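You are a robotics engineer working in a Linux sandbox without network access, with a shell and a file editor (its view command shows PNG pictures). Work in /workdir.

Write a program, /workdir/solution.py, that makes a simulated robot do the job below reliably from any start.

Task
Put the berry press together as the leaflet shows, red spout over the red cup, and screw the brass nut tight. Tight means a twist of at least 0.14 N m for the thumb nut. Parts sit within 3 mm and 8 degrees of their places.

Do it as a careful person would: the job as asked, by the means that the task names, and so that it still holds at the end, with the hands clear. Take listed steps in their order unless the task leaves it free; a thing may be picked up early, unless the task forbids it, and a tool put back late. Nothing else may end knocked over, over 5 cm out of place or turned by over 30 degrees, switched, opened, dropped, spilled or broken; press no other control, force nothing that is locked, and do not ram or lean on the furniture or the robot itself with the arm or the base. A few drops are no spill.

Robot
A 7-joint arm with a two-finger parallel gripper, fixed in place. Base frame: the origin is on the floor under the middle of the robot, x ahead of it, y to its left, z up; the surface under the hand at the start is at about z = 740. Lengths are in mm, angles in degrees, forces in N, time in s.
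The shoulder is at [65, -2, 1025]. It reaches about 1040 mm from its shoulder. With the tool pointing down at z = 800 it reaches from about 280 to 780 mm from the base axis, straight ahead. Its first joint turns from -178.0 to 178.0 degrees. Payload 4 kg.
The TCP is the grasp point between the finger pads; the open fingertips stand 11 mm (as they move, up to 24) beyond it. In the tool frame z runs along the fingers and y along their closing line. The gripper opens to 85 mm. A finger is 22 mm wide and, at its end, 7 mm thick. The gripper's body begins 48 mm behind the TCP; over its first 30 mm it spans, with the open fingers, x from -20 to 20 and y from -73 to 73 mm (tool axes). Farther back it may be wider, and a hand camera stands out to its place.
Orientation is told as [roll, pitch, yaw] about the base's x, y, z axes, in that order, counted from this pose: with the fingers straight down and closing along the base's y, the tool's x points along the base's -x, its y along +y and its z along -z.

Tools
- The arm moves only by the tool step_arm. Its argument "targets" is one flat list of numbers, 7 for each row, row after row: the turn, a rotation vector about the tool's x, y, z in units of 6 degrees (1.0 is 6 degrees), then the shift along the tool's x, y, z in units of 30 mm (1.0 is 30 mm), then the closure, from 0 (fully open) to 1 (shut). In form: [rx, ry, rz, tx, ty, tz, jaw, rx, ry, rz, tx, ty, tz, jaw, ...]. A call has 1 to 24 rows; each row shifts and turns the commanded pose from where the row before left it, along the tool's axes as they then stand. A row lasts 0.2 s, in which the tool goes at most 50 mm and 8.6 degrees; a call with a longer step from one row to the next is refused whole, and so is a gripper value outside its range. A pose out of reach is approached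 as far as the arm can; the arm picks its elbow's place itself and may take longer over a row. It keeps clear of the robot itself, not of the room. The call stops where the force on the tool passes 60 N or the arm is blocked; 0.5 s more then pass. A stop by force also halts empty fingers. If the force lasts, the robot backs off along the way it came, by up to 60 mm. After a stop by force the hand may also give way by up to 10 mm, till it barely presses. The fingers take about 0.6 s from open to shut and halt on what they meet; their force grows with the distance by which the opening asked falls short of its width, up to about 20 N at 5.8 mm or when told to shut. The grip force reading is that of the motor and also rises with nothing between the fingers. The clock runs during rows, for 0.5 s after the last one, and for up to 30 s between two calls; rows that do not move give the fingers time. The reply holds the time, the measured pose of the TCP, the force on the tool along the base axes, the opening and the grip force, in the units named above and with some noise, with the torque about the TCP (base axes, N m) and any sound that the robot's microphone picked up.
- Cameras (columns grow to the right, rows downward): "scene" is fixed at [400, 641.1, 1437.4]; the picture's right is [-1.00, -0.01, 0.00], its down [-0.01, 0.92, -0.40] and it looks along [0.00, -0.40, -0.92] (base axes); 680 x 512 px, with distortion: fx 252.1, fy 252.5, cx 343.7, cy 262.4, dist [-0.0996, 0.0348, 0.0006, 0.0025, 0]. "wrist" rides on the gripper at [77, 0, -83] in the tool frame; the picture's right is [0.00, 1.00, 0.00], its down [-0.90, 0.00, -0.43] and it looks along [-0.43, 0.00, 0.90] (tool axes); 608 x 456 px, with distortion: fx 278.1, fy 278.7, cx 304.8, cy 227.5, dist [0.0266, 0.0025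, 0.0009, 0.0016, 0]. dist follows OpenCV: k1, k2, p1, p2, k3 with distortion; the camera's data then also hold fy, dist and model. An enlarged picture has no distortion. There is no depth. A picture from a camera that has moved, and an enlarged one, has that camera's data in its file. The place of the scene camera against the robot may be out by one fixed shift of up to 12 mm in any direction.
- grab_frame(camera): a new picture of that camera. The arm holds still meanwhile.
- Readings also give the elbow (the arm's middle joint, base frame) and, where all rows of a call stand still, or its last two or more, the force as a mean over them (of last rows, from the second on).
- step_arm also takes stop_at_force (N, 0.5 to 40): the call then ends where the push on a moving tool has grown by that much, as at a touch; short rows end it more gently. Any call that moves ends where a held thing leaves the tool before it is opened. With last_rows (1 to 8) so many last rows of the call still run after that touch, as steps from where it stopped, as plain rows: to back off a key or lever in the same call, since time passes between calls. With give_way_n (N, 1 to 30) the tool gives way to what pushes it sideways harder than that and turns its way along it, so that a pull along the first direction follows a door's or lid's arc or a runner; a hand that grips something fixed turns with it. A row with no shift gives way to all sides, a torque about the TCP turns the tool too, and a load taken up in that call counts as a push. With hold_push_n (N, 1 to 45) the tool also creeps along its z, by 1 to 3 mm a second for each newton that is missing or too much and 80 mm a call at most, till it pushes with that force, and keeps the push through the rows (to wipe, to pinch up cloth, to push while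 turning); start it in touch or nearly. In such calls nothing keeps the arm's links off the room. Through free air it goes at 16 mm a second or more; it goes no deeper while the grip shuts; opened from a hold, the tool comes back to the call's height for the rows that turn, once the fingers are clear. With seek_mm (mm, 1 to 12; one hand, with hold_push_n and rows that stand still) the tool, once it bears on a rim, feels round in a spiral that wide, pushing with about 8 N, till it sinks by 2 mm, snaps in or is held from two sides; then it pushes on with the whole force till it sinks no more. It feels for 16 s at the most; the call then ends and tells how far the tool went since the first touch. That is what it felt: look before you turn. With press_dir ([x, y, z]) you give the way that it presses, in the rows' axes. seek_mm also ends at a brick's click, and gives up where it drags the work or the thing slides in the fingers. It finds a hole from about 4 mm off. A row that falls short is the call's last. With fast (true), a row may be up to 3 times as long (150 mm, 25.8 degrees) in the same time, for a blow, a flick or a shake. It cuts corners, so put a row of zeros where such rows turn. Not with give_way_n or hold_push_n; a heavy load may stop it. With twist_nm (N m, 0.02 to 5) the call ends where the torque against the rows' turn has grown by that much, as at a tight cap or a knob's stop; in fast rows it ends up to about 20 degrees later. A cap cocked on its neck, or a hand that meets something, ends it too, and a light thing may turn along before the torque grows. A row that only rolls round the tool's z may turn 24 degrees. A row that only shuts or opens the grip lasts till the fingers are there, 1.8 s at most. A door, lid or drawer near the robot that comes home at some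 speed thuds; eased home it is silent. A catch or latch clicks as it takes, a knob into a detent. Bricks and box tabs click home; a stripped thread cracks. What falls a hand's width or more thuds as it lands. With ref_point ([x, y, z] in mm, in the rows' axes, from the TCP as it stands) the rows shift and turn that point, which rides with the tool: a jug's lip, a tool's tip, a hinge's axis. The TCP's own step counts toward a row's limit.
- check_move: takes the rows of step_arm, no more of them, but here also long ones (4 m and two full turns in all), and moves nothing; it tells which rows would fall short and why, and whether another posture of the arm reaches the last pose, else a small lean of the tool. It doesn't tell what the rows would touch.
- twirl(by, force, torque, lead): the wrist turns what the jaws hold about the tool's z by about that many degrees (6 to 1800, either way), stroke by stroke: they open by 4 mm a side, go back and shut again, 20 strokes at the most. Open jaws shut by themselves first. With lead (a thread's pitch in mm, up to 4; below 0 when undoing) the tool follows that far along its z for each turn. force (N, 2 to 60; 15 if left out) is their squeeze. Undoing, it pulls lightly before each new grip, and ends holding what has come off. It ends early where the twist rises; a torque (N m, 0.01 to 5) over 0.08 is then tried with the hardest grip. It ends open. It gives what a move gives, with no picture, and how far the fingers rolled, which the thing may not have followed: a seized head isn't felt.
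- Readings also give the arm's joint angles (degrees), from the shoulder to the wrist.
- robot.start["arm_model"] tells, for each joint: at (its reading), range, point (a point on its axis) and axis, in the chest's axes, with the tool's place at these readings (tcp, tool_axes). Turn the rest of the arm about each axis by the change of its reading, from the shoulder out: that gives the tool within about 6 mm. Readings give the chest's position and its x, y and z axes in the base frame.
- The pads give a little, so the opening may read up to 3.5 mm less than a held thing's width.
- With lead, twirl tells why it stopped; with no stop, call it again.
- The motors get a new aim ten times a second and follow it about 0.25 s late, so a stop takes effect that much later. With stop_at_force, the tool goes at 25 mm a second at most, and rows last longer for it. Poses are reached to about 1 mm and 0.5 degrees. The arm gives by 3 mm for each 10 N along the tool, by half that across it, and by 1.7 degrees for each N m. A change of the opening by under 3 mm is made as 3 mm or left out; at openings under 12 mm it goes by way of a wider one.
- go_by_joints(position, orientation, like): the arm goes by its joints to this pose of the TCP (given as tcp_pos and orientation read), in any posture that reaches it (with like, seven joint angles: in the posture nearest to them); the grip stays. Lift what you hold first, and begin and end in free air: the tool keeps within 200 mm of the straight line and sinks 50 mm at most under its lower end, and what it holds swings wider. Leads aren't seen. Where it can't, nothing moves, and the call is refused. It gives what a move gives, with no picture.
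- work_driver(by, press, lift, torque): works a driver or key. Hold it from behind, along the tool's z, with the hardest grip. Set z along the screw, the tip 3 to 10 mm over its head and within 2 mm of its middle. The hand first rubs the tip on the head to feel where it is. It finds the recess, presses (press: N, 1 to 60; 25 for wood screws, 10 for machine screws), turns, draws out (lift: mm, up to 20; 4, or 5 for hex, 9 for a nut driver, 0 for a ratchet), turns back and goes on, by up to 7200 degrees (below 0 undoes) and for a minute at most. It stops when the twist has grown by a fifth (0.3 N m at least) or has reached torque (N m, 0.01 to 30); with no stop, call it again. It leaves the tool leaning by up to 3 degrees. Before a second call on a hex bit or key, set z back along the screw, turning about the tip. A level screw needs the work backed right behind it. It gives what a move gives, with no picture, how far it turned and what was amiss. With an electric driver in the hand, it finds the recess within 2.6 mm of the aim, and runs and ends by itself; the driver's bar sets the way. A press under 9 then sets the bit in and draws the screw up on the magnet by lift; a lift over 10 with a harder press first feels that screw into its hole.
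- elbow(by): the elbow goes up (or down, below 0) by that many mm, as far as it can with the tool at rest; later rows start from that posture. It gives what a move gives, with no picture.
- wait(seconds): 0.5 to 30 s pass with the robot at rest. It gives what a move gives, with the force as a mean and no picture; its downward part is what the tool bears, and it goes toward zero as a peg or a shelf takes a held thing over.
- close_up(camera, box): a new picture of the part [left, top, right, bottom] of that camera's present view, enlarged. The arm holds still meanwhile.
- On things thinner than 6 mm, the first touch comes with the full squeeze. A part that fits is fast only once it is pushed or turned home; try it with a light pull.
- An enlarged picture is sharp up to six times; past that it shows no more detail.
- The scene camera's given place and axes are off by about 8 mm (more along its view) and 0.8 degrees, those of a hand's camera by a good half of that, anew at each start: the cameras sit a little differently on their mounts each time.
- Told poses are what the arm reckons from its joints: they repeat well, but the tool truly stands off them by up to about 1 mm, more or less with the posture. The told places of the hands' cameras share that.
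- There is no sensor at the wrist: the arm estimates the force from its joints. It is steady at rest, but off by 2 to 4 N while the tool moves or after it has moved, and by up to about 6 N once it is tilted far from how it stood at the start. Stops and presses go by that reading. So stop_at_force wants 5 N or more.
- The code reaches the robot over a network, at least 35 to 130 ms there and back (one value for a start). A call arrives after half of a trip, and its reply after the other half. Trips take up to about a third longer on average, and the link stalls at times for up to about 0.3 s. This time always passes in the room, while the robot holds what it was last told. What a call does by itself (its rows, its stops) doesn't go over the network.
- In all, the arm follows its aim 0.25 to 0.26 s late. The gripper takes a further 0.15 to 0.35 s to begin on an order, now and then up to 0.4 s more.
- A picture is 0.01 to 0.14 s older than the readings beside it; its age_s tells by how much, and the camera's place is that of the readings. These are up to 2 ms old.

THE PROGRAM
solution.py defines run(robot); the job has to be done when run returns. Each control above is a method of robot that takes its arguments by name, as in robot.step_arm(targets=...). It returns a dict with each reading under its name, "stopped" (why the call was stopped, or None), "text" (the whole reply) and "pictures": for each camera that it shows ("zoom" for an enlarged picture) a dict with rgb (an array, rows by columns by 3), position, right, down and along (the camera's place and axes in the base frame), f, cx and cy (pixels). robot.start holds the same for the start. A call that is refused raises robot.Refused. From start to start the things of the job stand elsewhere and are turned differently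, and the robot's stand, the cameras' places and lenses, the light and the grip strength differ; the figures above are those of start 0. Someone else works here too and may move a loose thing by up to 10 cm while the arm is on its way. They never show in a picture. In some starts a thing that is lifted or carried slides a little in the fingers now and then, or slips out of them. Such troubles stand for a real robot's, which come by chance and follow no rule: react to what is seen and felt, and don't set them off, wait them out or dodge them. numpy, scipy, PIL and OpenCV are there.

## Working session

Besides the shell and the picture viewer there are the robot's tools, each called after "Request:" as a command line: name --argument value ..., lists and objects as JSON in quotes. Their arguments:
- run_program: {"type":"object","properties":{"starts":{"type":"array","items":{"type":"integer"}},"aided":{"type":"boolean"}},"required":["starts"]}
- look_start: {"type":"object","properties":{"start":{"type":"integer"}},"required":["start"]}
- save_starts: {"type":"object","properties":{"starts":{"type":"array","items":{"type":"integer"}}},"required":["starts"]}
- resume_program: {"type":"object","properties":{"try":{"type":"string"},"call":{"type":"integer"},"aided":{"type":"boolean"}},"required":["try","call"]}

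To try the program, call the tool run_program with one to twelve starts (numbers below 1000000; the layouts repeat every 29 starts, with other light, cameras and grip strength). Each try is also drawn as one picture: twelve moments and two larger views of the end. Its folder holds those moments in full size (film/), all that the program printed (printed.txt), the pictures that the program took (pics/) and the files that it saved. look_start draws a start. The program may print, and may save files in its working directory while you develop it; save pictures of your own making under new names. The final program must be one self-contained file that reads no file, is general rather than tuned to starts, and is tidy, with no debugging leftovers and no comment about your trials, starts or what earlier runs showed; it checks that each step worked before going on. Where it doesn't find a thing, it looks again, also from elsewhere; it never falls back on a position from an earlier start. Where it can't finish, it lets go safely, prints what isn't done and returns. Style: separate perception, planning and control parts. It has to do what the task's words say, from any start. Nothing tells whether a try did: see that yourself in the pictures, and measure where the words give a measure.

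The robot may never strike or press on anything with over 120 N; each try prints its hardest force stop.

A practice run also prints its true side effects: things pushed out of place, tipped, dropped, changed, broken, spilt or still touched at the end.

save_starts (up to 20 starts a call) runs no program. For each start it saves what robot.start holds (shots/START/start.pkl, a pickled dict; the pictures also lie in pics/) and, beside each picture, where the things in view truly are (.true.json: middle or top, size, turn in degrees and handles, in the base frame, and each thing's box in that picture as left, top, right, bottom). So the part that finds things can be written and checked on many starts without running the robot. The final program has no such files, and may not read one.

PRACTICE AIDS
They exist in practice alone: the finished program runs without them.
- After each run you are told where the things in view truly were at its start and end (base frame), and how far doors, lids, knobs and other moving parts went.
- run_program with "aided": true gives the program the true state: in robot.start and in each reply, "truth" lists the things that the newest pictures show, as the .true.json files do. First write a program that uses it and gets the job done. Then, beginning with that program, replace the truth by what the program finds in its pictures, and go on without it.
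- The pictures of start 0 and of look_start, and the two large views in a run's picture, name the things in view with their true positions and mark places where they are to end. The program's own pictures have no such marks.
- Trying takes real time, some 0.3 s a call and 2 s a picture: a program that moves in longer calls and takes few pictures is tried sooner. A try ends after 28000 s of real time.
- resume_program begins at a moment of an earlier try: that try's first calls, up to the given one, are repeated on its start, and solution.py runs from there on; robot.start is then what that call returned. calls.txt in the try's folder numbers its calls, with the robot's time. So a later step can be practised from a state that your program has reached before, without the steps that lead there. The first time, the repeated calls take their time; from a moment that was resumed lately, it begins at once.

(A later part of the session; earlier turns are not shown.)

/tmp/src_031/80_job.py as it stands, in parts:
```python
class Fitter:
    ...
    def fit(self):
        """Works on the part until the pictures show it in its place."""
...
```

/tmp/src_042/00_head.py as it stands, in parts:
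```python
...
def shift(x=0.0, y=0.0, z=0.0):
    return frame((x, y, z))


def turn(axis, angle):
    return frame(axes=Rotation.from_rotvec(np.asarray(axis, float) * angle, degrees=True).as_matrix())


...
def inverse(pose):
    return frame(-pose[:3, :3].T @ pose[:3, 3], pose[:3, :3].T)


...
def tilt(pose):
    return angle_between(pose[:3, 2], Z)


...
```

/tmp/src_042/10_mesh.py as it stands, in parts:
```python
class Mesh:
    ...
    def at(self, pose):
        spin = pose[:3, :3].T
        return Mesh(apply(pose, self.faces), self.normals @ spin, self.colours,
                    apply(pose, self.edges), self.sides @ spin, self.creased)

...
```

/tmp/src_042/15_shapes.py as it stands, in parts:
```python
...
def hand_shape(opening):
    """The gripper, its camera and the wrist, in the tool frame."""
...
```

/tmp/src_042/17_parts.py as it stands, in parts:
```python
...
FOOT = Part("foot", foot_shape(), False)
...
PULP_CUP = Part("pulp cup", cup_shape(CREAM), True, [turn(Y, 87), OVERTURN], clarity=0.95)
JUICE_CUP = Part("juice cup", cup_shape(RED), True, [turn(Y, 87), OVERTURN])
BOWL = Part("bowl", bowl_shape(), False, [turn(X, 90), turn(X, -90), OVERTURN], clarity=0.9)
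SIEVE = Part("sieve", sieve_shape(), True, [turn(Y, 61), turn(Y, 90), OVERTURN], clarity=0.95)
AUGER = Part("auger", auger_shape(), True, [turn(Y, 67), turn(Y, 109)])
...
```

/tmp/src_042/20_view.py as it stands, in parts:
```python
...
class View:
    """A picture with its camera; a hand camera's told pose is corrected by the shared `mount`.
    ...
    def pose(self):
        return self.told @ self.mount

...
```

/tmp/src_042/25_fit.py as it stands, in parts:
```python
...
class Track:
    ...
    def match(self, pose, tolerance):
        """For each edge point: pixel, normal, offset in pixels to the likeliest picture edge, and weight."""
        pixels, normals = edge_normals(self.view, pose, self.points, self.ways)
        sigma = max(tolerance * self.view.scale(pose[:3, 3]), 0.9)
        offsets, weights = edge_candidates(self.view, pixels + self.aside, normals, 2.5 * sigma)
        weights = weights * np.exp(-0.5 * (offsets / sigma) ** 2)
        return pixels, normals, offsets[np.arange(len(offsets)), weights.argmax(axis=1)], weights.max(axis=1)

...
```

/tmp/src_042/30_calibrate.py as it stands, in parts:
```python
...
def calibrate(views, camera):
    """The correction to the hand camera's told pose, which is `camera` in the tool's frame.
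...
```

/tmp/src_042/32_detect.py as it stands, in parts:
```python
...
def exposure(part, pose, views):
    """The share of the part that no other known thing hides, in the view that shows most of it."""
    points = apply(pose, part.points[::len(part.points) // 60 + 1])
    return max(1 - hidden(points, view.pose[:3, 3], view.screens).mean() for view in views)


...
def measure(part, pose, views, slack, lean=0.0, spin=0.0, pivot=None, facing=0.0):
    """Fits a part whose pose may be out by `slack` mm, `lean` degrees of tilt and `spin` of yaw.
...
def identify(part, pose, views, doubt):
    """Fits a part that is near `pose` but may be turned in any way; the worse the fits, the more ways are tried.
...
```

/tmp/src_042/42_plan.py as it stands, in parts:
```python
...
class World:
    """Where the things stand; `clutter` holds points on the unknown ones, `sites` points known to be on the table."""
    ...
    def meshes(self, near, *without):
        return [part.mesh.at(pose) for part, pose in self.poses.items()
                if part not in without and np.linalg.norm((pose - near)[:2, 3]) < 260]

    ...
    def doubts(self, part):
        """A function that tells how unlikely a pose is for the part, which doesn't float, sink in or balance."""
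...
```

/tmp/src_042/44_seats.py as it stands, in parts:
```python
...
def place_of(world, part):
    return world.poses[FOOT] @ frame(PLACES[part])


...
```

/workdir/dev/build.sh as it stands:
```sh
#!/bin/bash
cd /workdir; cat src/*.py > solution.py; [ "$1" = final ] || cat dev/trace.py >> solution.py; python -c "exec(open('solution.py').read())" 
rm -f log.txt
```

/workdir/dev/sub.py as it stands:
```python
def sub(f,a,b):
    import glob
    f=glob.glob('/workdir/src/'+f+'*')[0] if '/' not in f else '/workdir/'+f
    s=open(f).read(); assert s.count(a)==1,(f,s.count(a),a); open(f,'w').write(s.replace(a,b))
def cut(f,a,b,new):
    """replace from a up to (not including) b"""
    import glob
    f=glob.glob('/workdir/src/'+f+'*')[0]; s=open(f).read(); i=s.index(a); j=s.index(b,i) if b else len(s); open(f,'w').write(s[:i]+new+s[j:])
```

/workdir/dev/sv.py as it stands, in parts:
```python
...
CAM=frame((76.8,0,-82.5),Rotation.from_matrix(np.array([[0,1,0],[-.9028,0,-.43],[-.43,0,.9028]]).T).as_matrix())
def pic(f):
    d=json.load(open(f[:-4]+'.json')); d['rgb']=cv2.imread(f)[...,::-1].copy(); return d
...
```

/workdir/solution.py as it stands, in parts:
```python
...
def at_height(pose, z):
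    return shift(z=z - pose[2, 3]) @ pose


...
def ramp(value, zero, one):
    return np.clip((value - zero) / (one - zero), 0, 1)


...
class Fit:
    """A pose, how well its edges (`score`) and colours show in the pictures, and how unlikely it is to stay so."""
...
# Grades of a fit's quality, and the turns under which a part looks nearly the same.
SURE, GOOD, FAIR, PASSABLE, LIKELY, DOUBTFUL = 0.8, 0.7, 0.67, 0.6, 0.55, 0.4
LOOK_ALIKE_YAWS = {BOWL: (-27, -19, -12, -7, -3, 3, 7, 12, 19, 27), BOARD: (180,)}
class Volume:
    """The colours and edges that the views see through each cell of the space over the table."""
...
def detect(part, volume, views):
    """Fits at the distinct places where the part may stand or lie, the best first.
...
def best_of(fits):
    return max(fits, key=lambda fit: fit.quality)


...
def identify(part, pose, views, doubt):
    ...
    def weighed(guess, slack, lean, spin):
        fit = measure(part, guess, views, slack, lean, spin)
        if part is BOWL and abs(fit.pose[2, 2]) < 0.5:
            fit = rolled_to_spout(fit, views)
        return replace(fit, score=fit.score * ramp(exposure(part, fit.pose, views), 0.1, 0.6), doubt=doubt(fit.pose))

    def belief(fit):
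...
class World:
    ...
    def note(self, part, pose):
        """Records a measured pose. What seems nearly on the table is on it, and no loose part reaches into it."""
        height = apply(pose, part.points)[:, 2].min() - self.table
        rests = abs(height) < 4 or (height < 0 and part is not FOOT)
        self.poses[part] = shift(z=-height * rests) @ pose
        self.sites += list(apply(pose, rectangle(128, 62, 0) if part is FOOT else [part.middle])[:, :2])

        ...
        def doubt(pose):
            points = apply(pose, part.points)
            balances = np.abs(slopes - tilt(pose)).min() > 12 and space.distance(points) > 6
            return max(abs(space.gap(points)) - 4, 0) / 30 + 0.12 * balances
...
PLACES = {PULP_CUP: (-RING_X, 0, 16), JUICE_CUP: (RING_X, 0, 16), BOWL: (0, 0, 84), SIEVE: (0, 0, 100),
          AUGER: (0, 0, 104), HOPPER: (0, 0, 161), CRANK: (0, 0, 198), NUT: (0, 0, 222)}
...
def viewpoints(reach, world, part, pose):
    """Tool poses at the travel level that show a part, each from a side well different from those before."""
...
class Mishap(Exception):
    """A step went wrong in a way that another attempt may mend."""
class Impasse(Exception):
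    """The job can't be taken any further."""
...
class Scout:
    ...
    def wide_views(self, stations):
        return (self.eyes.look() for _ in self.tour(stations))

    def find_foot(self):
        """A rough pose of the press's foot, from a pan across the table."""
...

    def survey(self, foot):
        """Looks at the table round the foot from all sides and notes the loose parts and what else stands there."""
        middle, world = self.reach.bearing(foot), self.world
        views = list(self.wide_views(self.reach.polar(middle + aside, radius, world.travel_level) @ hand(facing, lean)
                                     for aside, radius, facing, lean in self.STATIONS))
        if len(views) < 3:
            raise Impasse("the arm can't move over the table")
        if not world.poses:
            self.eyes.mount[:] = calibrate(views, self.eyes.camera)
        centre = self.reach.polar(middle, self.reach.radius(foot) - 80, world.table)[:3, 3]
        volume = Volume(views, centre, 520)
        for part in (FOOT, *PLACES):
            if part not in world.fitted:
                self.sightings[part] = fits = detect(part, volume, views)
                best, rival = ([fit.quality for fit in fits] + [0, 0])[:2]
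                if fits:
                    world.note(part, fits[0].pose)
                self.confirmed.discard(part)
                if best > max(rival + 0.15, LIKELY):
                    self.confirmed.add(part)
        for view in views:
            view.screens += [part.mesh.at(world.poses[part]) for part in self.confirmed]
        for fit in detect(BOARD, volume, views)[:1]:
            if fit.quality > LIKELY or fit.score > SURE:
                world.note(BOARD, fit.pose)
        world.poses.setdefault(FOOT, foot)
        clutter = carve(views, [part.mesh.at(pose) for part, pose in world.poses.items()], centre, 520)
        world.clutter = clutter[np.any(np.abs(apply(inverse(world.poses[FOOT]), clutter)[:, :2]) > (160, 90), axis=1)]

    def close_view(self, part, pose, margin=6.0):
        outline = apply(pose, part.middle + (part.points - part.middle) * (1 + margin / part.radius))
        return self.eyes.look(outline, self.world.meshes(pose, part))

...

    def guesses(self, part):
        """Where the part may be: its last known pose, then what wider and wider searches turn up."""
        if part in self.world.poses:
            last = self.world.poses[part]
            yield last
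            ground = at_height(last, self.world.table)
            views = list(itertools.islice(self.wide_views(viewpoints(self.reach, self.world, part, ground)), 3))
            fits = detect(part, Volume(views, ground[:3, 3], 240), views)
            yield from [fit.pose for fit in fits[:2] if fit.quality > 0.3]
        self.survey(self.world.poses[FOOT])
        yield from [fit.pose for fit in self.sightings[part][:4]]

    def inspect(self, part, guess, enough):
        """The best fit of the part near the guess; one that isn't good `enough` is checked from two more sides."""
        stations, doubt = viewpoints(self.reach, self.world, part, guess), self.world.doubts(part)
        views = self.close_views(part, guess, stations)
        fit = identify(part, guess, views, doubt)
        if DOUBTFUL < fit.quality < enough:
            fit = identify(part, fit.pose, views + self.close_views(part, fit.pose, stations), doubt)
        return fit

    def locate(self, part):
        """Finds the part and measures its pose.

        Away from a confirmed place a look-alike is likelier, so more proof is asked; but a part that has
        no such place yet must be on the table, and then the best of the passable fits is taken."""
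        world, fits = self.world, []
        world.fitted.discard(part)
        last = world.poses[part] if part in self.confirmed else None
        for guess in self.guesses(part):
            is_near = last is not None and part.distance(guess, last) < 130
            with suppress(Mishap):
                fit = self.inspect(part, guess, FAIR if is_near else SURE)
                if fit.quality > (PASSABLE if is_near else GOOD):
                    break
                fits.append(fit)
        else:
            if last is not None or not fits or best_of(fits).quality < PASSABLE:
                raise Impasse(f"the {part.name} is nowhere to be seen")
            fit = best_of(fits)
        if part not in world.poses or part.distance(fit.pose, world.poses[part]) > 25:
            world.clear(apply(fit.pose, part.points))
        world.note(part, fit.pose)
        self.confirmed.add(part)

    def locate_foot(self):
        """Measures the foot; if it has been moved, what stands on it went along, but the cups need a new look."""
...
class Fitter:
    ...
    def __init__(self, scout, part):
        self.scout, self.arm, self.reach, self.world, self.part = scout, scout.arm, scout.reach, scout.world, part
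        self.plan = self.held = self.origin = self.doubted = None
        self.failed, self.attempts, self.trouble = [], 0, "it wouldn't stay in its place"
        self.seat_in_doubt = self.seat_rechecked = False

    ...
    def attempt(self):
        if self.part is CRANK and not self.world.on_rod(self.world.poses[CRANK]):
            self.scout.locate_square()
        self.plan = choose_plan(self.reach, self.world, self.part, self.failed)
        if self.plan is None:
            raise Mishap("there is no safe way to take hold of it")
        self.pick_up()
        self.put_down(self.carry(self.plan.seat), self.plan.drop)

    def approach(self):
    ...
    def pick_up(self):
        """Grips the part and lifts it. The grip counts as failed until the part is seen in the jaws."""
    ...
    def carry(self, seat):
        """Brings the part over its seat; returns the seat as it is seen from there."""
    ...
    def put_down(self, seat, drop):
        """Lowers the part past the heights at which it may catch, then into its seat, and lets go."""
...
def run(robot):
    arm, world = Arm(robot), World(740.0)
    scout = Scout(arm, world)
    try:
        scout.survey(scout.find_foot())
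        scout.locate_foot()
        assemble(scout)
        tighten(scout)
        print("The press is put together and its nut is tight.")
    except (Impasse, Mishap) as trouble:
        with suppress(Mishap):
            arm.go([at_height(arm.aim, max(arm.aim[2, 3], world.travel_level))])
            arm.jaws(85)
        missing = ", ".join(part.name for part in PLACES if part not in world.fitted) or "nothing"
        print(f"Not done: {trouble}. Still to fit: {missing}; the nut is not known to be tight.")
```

View /workdir/view/a.jpg

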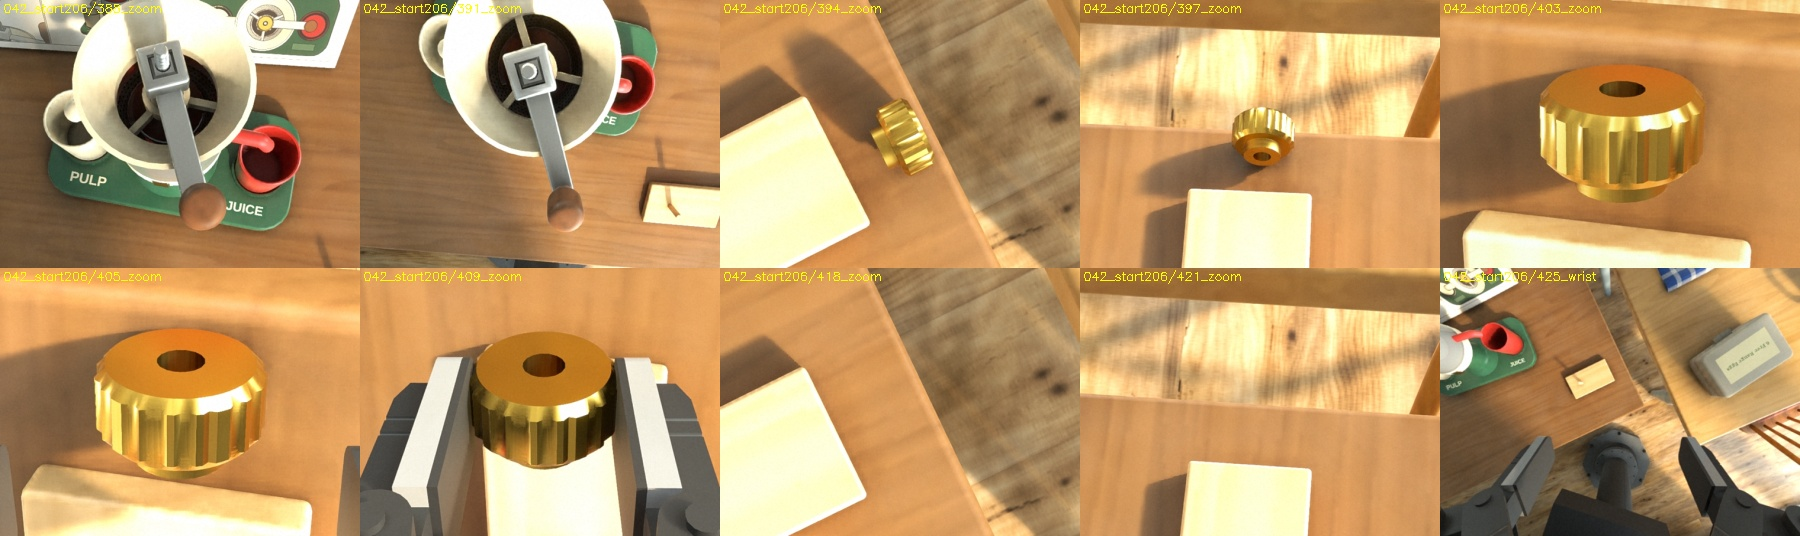

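View /workdir/view/b.jpg

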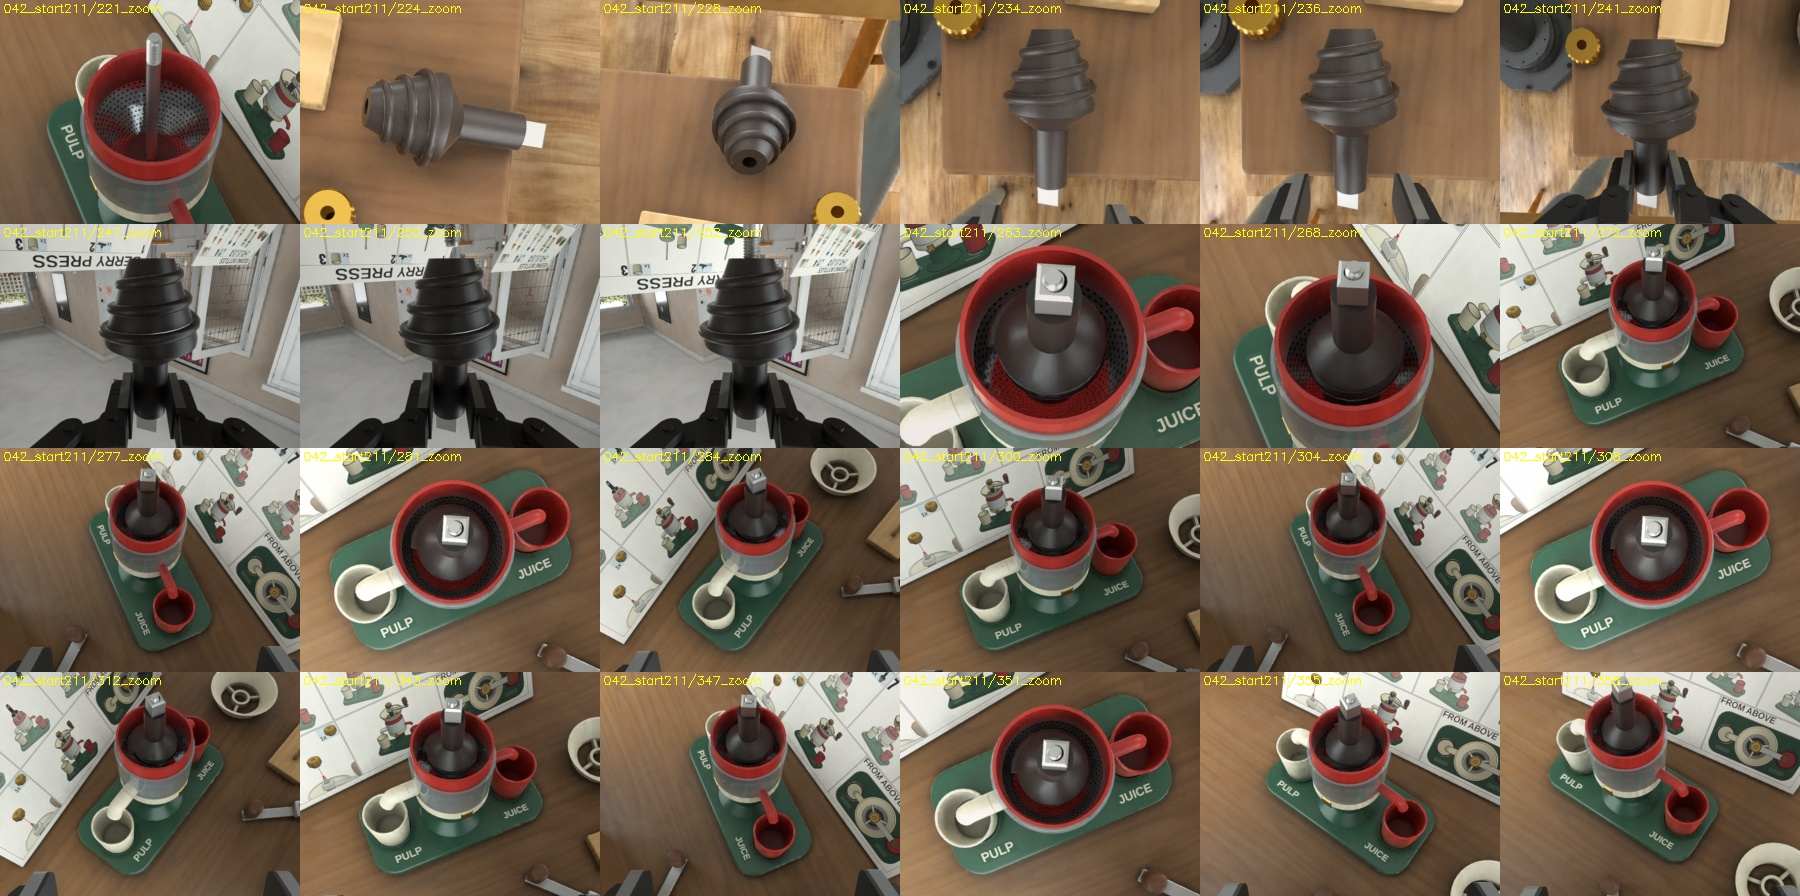

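```bash
cd /workdir; cat > /tmp/f211.py <<'E'
exec(open('/tmp/s202.py').read().split("if __name__")[0])
R='/workdir/runs/042_start211/pics/'
mount=np.eye(4); vs=[]
for n in (8,12,16,20,24,28,31,35):
    v=View(pic(R+f'{n:03d}_wrist.png'),mount); v.screens=[hand_shape(85)[0].at(v.told@inverse(CAM))]; vs.append(v)
mount[:]=calibrate(vs,CAM); pickle.dump(mount,open('/tmp/m211.pkl','wb'))
w=World(740.); F=shift(489,529,740)@turn(Z,-46); w.poses[FOOT]=F
for p in (PULP_CUP,JUICE_CUP,BOWL,SIEVE,AUGER): w.poses[p]=place_of(w,p)
w.poses[AUGER]=shift(z=13)@w.poses[AUGER]
def V(n,part):
    v=View(pic(R+f'{n:03d}_zoom.png'),mount); v.screens=[hand_shape(85)[0].at(v.told@inverse(CAM))]+w.meshes(F,part); return v
for ns in ((272,277),(272,277,281,284)):
    views=[V(n,FOOT) for n in ns]
    f=measure(FOOT,F,views,4,4,5); print(ns,round(f.score,2),round(f.colour,2),round(f.quality,2),exposure(FOOT,f.pose,views),f.pose[:3,3].round(1))
views=[V(n,AUGER) for n in (263,268)]
f=identify(AUGER,place_of(w,AUGER),views,w.doubts(AUGER)); print(f.quality,f.pose[:3,3],tilt(f.pose),exposure(AUGER,f.pose,views))
E
python /tmp/f211.py; grep -n -A12 "close_up" runs/042_start206/calls.txt | sed -n '/^36[0-9]/,/^385/p' | tr '\n' ';' | cut -c1-900; echo; for f in runs/0{2[0-9],3[0-6]}_*/log.txt; do grep -H -B3 "left the tool\|isn't in the jaws" $f | grep -v MISHAP | grep "follow False\|watch" | tail -n 4 | cut -c6-175 | sed 's/log.txt.//; s/moved.*//'; done 2>/dev/null | grep -B1 "follow False" | head -90
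```

```text
(272, 277) 0.7 0.7 0.64 0.4666666666666667 [488.8 529.1 740.5]
(272, 277, 281, 284) 0.72 0.72 0.66 0.43333333333333335 [488.6 529.1 740.2]
0.8186966487843274 [488.48892343 529.36850724 855.37697796] 0.44326066384014706 0.9322033898305084
360-360 730.8 s step_arm;361:361 730.9 s close_up;362-362 732.6 s step_arm;363:363 732.6 s close_up;364-364 734.5 s step_arm;365-365 736.3 s step_arm;366-366 738.6 s step_arm;367:367 738.7 s close_up;368-368 741.3 s step_arm;369-369 742.0 s step_arm;370-370 743.1 s step_arm;371-371 745.3 s step_arm;372-372 746.5 s step_arm;373-373 748.3 s step_arm;374-374 752.0 s go_by_joints;375-375 753.2 s step_arm;376:376 753.2 s close_up;377-377 760.0 s go_by_joints;378-378 761.1 s step_arm;379:379 761.2 s close_up;380-380 779.9 s go_by_joints;381-381 781.0 s step_arm;382-382 781.0 s grab_frame;383-383 787.9 s go_by_joints;384-384 789.0 s step_arm;385-385 789.0 s grab_frame;

022_start2/[319] o16 watch juice cup s0.95 c1.00 at(362.9 207.2 787.7) tilt 0.9 
022_start2/[325]   follow False  off(-1.2 -0.6 90.1) 0.1deg at (456 402 946) F (-1.3 1.2 0.9) w 18.9 (37 29 -3 91 -14 45 41) stopped in row 4: the held thing left
--
022_start8/[448] o36 watch sieve s0.92 c1.00 at(293.2 511.1 792.7) tilt 1.2 
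022_start8/[450]   follow False  off(-0.1 0.2 0.1) 0.1deg at (324 486 882) F (-0.9 0.4 0.4) w 0.0 (66 29 5 123 4 -12 -7) stopped in row 3: the held thing left the
024_start10/[1579] o102 watch juice cup s0.90 c0.99 at(215.9 442.6 786.9) tilt 0.8 
024_start10/[1581]   follow False  off(-20.2 11.0 11.0) 50.3deg at (215 440 890) F (-0.4 -1.1 -1.5) w 0.0 (57 22 -11 119 -9 19 16) stopped in row 3: the held thin
024_start10/[1740] o115 watch bowl s0.96 c0.98 at(161.9 640.5 790.2) tilt 5.1 
024_start10/[1745]   follow False  off(36.0 -8.9 -13.9) 42.5deg at (186 624 910) F (0.5 -1.6 -0.7) w 0.0 (60 43 -45 103 -83 -47 104) stopped in row 4: the held th
025_start12/[724] o76 watch nut s0.90 c0.93 at(223.5 501.6 791.8) tilt 2.0 
025_start12/[726]   follow False  off(-0.8 0.1 1.2) 0.2deg at (221 499 931) F (1.2 1.2 -1.0) w 0.0 (70 30 -3 89 2 54 1) stopped in row 4: the held thing left the 
025_start14/[372]   follow False  off(-0.3 0.1 -3.0) 0.2deg at (194 659 859) F (-0.2 0.9 1.1) w 0.0 (83 56 -24 71 68 66 -113) stopped in row 7: the held thing lef
025_start14/[952] o71 watch hopper s0.88 c0.93 at(539.2 312.9 794.1) tilt 2.3 
025_start2/[361]   follow False  off(0.1 0.0 0.2) 0.2deg at (241 683 861) F (1.1 -0.5 2.4) w 0.0 (59 66 0 42 -42 77 104) stopped in row 8: the held thing left the
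025_start29/[446]   follow False  off(0.1 -0.8 -0.2) 0.4deg at (478 270 894) F (0.4 -1.1 -1.0) w 0.0 (32 23 -2 116 7 16 -10) stopped in row 8: the held thing left
025_start32/[315]   follow False {'stop_at_force': 8.0} off(0.3 -0.9 20.7) 2.8deg at (416 564 812) F (0.0 -0.2 0.5) w 55.3 (68 53 -2 75 41 44 -88) stopped in row 
025_start32/[316]   follow False {'stop_at_force': 8.0} off(-0.2 -1.2 20.8) 2.3deg at (416 564 812) F (1.9 0.8 1.3) w 55.3 (68 53 -3 74 40 46 -87) stopped in row 
025_start32/[316] o24 watch pulp cup s0.00 c0.28 at(415.3 567.8 804.4) tilt 16.3 
027_start10/[1475]   follow False {'stop_at_force': 8.0} off(25.9 2.9 41.9) 8.3deg at (343 513 850) F (-0.2 -2.4 -2.1) w 52.8 (68 41 -11 101 70 39 -112) stopped i
--
027_start10/[1820] o120 watch pulp cup s0.70 c0.97 at(11.2 833.2 875.5) tilt 175.3 
027_start10/[1823]   follow False  off(0.2 0.8 -0.1) 0.1deg at (14 830 1071) F (0.3 -2.5 1.2) w 0.0 (85 46 6 59 -60 39 76) stopped in row 8: the held thing left t
029_start1/[213] o16 watch sieve s0.99 c0.97 at(165.8 621.2 790.7) tilt 1.7 
029_start1/[215]   follow False  off(-0.4 0.0 0.3) 0.1deg at (204 635 973) F (-3.2 0.3 2.5) w 0.0 (58 36 -7 84 -43 45 85) stopped in row 5: the held thing left th
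029_start7/[719]   follow False {'stop_at_force': 8.0} off(0.3 0.2 9.5) 0.4deg at (431 506 1062) F (0.6 0.5 0.0) w 21.2 (51 27 -3 73 -1 56 7) stopped in row 1: th
--
029_start7/[721] o62 watch auger s0.35 c0.16 at(357.7 510.2 1030.6) tilt 68.3 
031_start98/[434]   follow False  off(0.8 -0.5 -0.0) 0.3deg at (473 212 884) F (-0.6 1.3 -2.8) w 0.0 (9 26 -6 113 -36 34 90) stopped in row 9: the held thing left
032_start104/[710] o81 watch nut s0.89 c0.97 at(323.4 414.2 790.5) tilt 0.6 
032_start104/[712]   follow False  off(-0.3 0.5 0.4) 0.2deg at (322 412 900) F (1.7 -0.1 -0.8) w 0.0 (54 28 -3 99 -2 46 20) stopped in row 4: the held thing left 
033_start106/[600] o61 watch crank s0.92 c0.80 at(268.5 396.1 790.5) tilt 0.4 
033_start106/[602]   follow False  off(0.2 -0.3 -18.2) 0.1deg at (269 396 940) F (-0.3 0.7 0.5) w 0.0 (63 24 2 96 -1 60 68) stopped in row 4: the held thing left 
033_start106/[748]   follow False  off(0.5 0.2 -7.6) 0.2deg at (259 414 815) F (-0.7 1.0 0.1) w 0.0 (63 36 -0 103 -2 40 86) stopped in row 6: the held thing left 
```

```bash
cd /workdir; cat > /tmp/q.py <<'E'
import glob,re,collections,numpy as np
D=collections.defaultdict(list)
for f in glob.glob('/workdir/runs/03[0-7]_*/log.txt')+glob.glob('/workdir/runs/041*/log.txt'):
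    for l in open(f):
        m=re.match(r"\[\d+\] o(\d+) (\w+) (.+?) s([\d.]+) c([\d.]+) at\((\S+) (\S+) (\S+)\) tilt (\S+) .*err\((\S+) (\S+) (\S+)\)",l)
        if not m: continue
        q=float(m[4])*float(m[5])**.25; err=np.linalg.norm([float(m[i]) for i in (10,11,12)]); z=float(m[8])
        where='table' if z<752 or float(m[9])>20 else 'seat'
        D[(m[2],m[3],where if m[2]=='inspect' else '',err<4.5)].append((q,f.split('/')[-2],m[1]))
for k in sorted(D):
    v=sorted(D[k]); qs=np.array([x[0] for x in v])
    if k[0] in('inspect','sight') :
        print(k,len(v),(qs[:5] if k[3] else qs[-5:]).round(2),'med',np.median(qs).round(2),v[0][1:] if k[3] else v[-1][1:])
E
python /tmp/q.py
```

```text
('inspect', 'auger', 'seat', np.True_) 56 [0.68 0.69 0.7  0.7  0.71] med 0.77 ('031_start87', '51')
('inspect', 'auger', 'table', np.False_) 6 [0.13 0.28 0.37 0.38 0.44] med 0.32 ('033_start109', '45')
('inspect', 'auger', 'table', np.True_) 72 [0.64 0.72 0.73 0.74 0.74] med 0.82 ('037_start157', '69')
('inspect', 'bowl', 'seat', np.True_) 56 [0.88 0.89 0.9  0.91 0.91] med 0.96 ('036_start138', '28')
('inspect', 'bowl', 'table', np.False_) 6 [0.12 0.19 0.2  0.22 0.33] med 0.2 ('037_start157', '28')
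('inspect', 'bowl', 'table', np.True_) 80 [0.68 0.8  0.82 0.83 0.84] med 0.94 ('037_start157', '34')
('inspect', 'crank', 'seat', np.True_) 54 [0.82 0.83 0.84 0.85 0.85] med 0.88 ('031_start87', '77')
('inspect', 'crank', 'table', np.False_) 44 [0.68 0.68 0.78 0.9  0.96] med 0.51 ('037_start152', '123')
('inspect', 'crank', 'table', np.True_) 71 [0.7  0.7  0.72 0.76 0.76] med 0.86 ('033_start106', '76')
('inspect', 'foot', 'table', np.True_) 72 [0.65 0.67 0.7  0.71 0.71] med 0.76 ('041_start23', '1')
('inspect', 'hopper', 'seat', np.True_) 52 [0.87 0.87 0.87 0.88 0.88] med 0.92 ('036_start138', '57')
('inspect', 'hopper', 'table', np.False_) 38 [0.57 0.58 0.58 0.6  0.61] med 0.49 ('037_start146', '83')
('inspect', 'hopper', 'table', np.True_) 56 [0.81 0.84 0.88 0.88 0.88] med 0.92 ('031_start87', '52')
('inspect', 'juice cup', 'seat', np.True_) 62 [0.86 0.86 0.93 0.94 0.95] med 0.98 ('032_start102', '17')
('inspect', 'juice cup', 'table', np.False_) 5 [0.   0.   0.09 0.13 0.14] med 0.09 ('030_start94', '13')
('inspect', 'juice cup', 'table', np.True_) 64 [0.88 0.89 0.91 0.93 0.94] med 0.97 ('030_start90', '10')
('inspect', 'nut', 'seat', np.True_) 101 [0.76 0.77 0.77 0.77 0.78] med 0.81 ('030_start94', '91')
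('inspect', 'nut', 'table', np.False_) 19 [0.36 0.41 0.42 0.47 0.51] med 0.24 ('037_start162', '128')
('inspect', 'nut', 'table', np.True_) 58 [0.68 0.74 0.77 0.77 0.77] med 0.81 ('034_start120', '67')
('inspect', 'pulp cup', 'seat', np.True_) 65 [0.76 0.77 0.77 0.78 0.78] med 0.88 ('031_start87', '9')
('inspect', 'pulp cup', 'table', np.False_) 10 [0.21 0.4  0.45 0.52 0.62] med 0.18 ('037_start162', '7')
('inspect', 'pulp cup', 'table', np.True_) 64 [0.78 0.79 0.79 0.8  0.8 ] med 0.89 ('036_start134', '2')
('inspect', 'sieve', 'seat', np.True_) 56 [0.83 0.83 0.83 0.84 0.85] med 0.88 ('033_start116', '37')
('inspect', 'sieve', 'table', np.False_) 8 [0.07 0.12 0.17 0.29 0.33] med 0.09 ('037_start157', '55')
('inspect', 'sieve', 'table', np.True_) 65 [0.81 0.82 0.89 0.9  0.9 ] med 0.95 ('032_start102', '29')
('sight', "auger's square", '', np.True_) 54 [0.65 0.65 0.68 0.69 0.75] med 0.86 ('033_start105', '70')
('sight', 'foot', '', np.True_) 2 [0.52 0.53] med 0.52 ('031_start87', '38')
('sight', 'rod', '', np.True_) 278 [0.49 0.53 0.55 0.61 0.62] med 0.93 ('031_start87', '37')
```

```bash
cd /workdir; cat > /tmp/q.py <<'E'
import glob,re,collections,numpy as np
n=0
for f in sorted(glob.glob('/workdir/runs/03[0-6]_*/log.txt')):
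    det={};ins={}
    for l in open(f):
        m=re.match(r"\[\d+\] detect (.+?) ([6-8]) \[(.*)\]",l)
        if m and m[1] not in det: det[m[1]]=[(float(a),float(b),float(c)) for a,b,c in re.findall(r"'([\d.]+)\((\S+) (\S+)\)'",m[3])]
        m=re.match(r"\[\d+\] o(\d+) approach (.+?) s([\d.]+) c([\d.]+) at\((\S+) (\S+) (\S+)\)",l)
        if m and m[2] not in ins: ins[m[2]]=np.array([float(m[5]),float(m[6])])
    for p,d in det.items():
        if p not in ins: continue
        n+=1
        if not d or d[0][0]<=max((d[1][0] if len(d)>1 else 0)+.15,.55):
            print(f.split('/')[-2],p,[(x[0],round(np.linalg.norm(ins[p]-x[1:]))) for x in d])
print(n)
E
python /tmp/q.py
```

```text
030_start90 juice cup [(0.68, 1), (0.64, 1), (0.44, 33)]
030_start90 nut [(0.53, 14), (0.43, 17), (0.43, 14)]
031_start88 auger [(0.7, 2), (0.59, 449), (0.45, 385)]
031_start96 crank [(0.55, 426), (0.45, 413), (0.41, 362)]
032_start100 auger [(0.64, 1), (0.54, 318), (0.43, 358)]
032_start101 auger [(0.64, 1), (0.52, 353), (0.38, 414)]
032_start99 auger [(0.64, 2), (0.52, 412), (0.42, 369)]
033_start105 auger [(0.57, 2), (0.49, 394), (0.45, 30)]
033_start107 auger [(0.68, 3), (0.55, 435), (0.41, 454)]
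034_start109 auger [(0.64, 1), (0.5, 134), (0.39, 151)]
034_start119 nut [(0.53, 15), (0.39, 939), (0.37, 856)]
034_start124 auger [(0.64, 1), (0.5, 527), (0.5, 29)]
035_start128 auger [(0.64, 1), (0.55, 410), (0.43, 402)]
035_start129 auger [(0.6, 1), (0.47, 317), (0.38, 357)]
035_start130 auger [(0.67, 1), (0.56, 353), (0.45, 395)]
036_start134 auger [(0.61, 3), (0.46, 395), (0.42, 29)]
036_start136 auger [(0.68, 4), (0.55, 432), (0.39, 290)]
406
```

```bash
cd /workdir; cat > /tmp/e.py <<'E'
exec(open('/workdir/dev/sub.py').read())
sub('32','''        return replace(fit, score=fit.score * ramp(exposure(part, fit.pose, views), 0.1, 0.6), doubt=doubt(fit.pose))
''','''        shown = 1 if part is FOOT else ramp(exposure(part, fit.pose, views), 0.1, 0.6)
        return replace(fit, score=fit.score * shown, doubt=doubt(fit.pose))
''')
sub('32','''SURE, GOOD, FAIR, PASSABLE, LIKELY, DOUBTFUL = 0.8, 0.7, 0.67, 0.6, 0.55, 0.4''','''SURE, GOOD, FAIR, PASSABLE, LIKELY, WEAK, DOUBTFUL = 0.8, 0.7, 0.67, 0.6, 0.55, 0.5, 0.4''')
sub('70','''    def survey(self, foot):
        """Looks at the table round the foot from all sides and notes the loose parts and what else stands there."""
''','''    def survey(self, foot, known=None):
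        """Looks at the table round the foot from all sides and notes the loose parts and what else stands there."""
''')
sub('70','''            if part not in world.fitted:
                self.sightings''','''            if part not in world.fitted and part is not known:
                self.sightings''')
sub('70','''                if fits:
                    world.note(part, fits[0].pose)''','''                if best > LIKELY:
                    world.note(part, fits[0].pose)''')
sub('70','''        world.poses.setdefault(FOOT, foot)
''','''        world.poses.setdefault(FOOT, best_of([Fit(foot, DOUBTFUL), *self.sightings[FOOT]]).pose)
''')
sub('70','''    def close_view(self, part, pose, margin=6.0):''','''    def take_stock(self, foot, known=None):
        """Surveys the table for all but the `known` part, then looks closely at those whose places are in doubt."""
        self.survey(foot, known)
        if FOOT not in self.world.fitted:
            self.locate_foot()
        for part in PLACES:
            if part not in self.confirmed:
                self.locate(part)

    def close_view(self, part, pose, margin=6.0):''')
cut('70','    def guesses(self, part):','    def inspect','''    def guesses(self, part):
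        """Where the part may be: its last known pose or its sightings, then what wider and wider searches turn up."""
        known = self.world.poses
        for last in [known[part]] if part in known else [fit.pose for fit in self.sightings[part][:3]]:
            yield last
            ground = at_height(last, self.world.table)
            views = list(itertools.islice(self.wide_views(viewpoints(self.reach, self.world, part, ground)), 3))
            fits = detect(part, Volume(views, ground[:3, 3], 240), views)
            yield from [fit.pose for fit in fits[:2] if fit.quality > 0.3]
        self.survey(known[FOOT])
        yield from [fit.pose for fit in self.sightings[part][:4]]

''')
sub('70','''        Away from a confirmed place a look-alike is likelier, so more proof is asked; but a part that has
        no such place yet must be on the table, and then the best of the passable fits is taken."""''','''        Away from a confirmed place a look-alike is likelier, so more proof is asked; but a part that has no
        such place yet must be on the table, and then the best of the passable fits is taken. Nothing is like
        the foot, which the fitted parts partly hide."""''')
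sub('70','''if fit.quality > (PASSABLE if is_near else GOOD):''','''if fit.quality > (WEAK if part is FOOT else PASSABLE if is_near else GOOD):''')
sub('80','''        self.failed, self.attempts, self.trouble = [], 0, "it wouldn't stay in its place"
''','''        self.failed, self.attempts, self.dead_ends, self.trouble = [], 0, 0, "it wouldn't stay in its place"
''')
sub('80','''        if self.plan is None:
            raise Mishap("there is no safe way to take hold of it")
        self.pick_up()
        self.put_down(self.carry(self.plan.seat), self.plan.drop)
''','''        if self.plan is not None:
            self.pick_up()
            self.put_down(self.carry(self.plan.seat), self.plan.drop)
        elif self.dead_ends < 3:  # what seems to be in the way may have been moved
            self.dead_ends += 1
            self.scout.take_stock(self.world.poses[FOOT], self.part)
        else:
            raise Impasse(f"there is no safe way to take hold of the {self.part.name}")
''')
sub('80','''        scout.survey(scout.find_foot())
        scout.locate_foot()
''','''        scout.take_stock(scout.find_foot())
''')
E
python /tmp/e.py; dev/build.sh final;  awk 'length>120' solution.py; dev/build.sh; grep grab_frame runs/042_start211/calls.txt | awk '$1>150' | head -2
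```

```text
249 528.9 s grab_frame
253 541.2 s grab_frame
```

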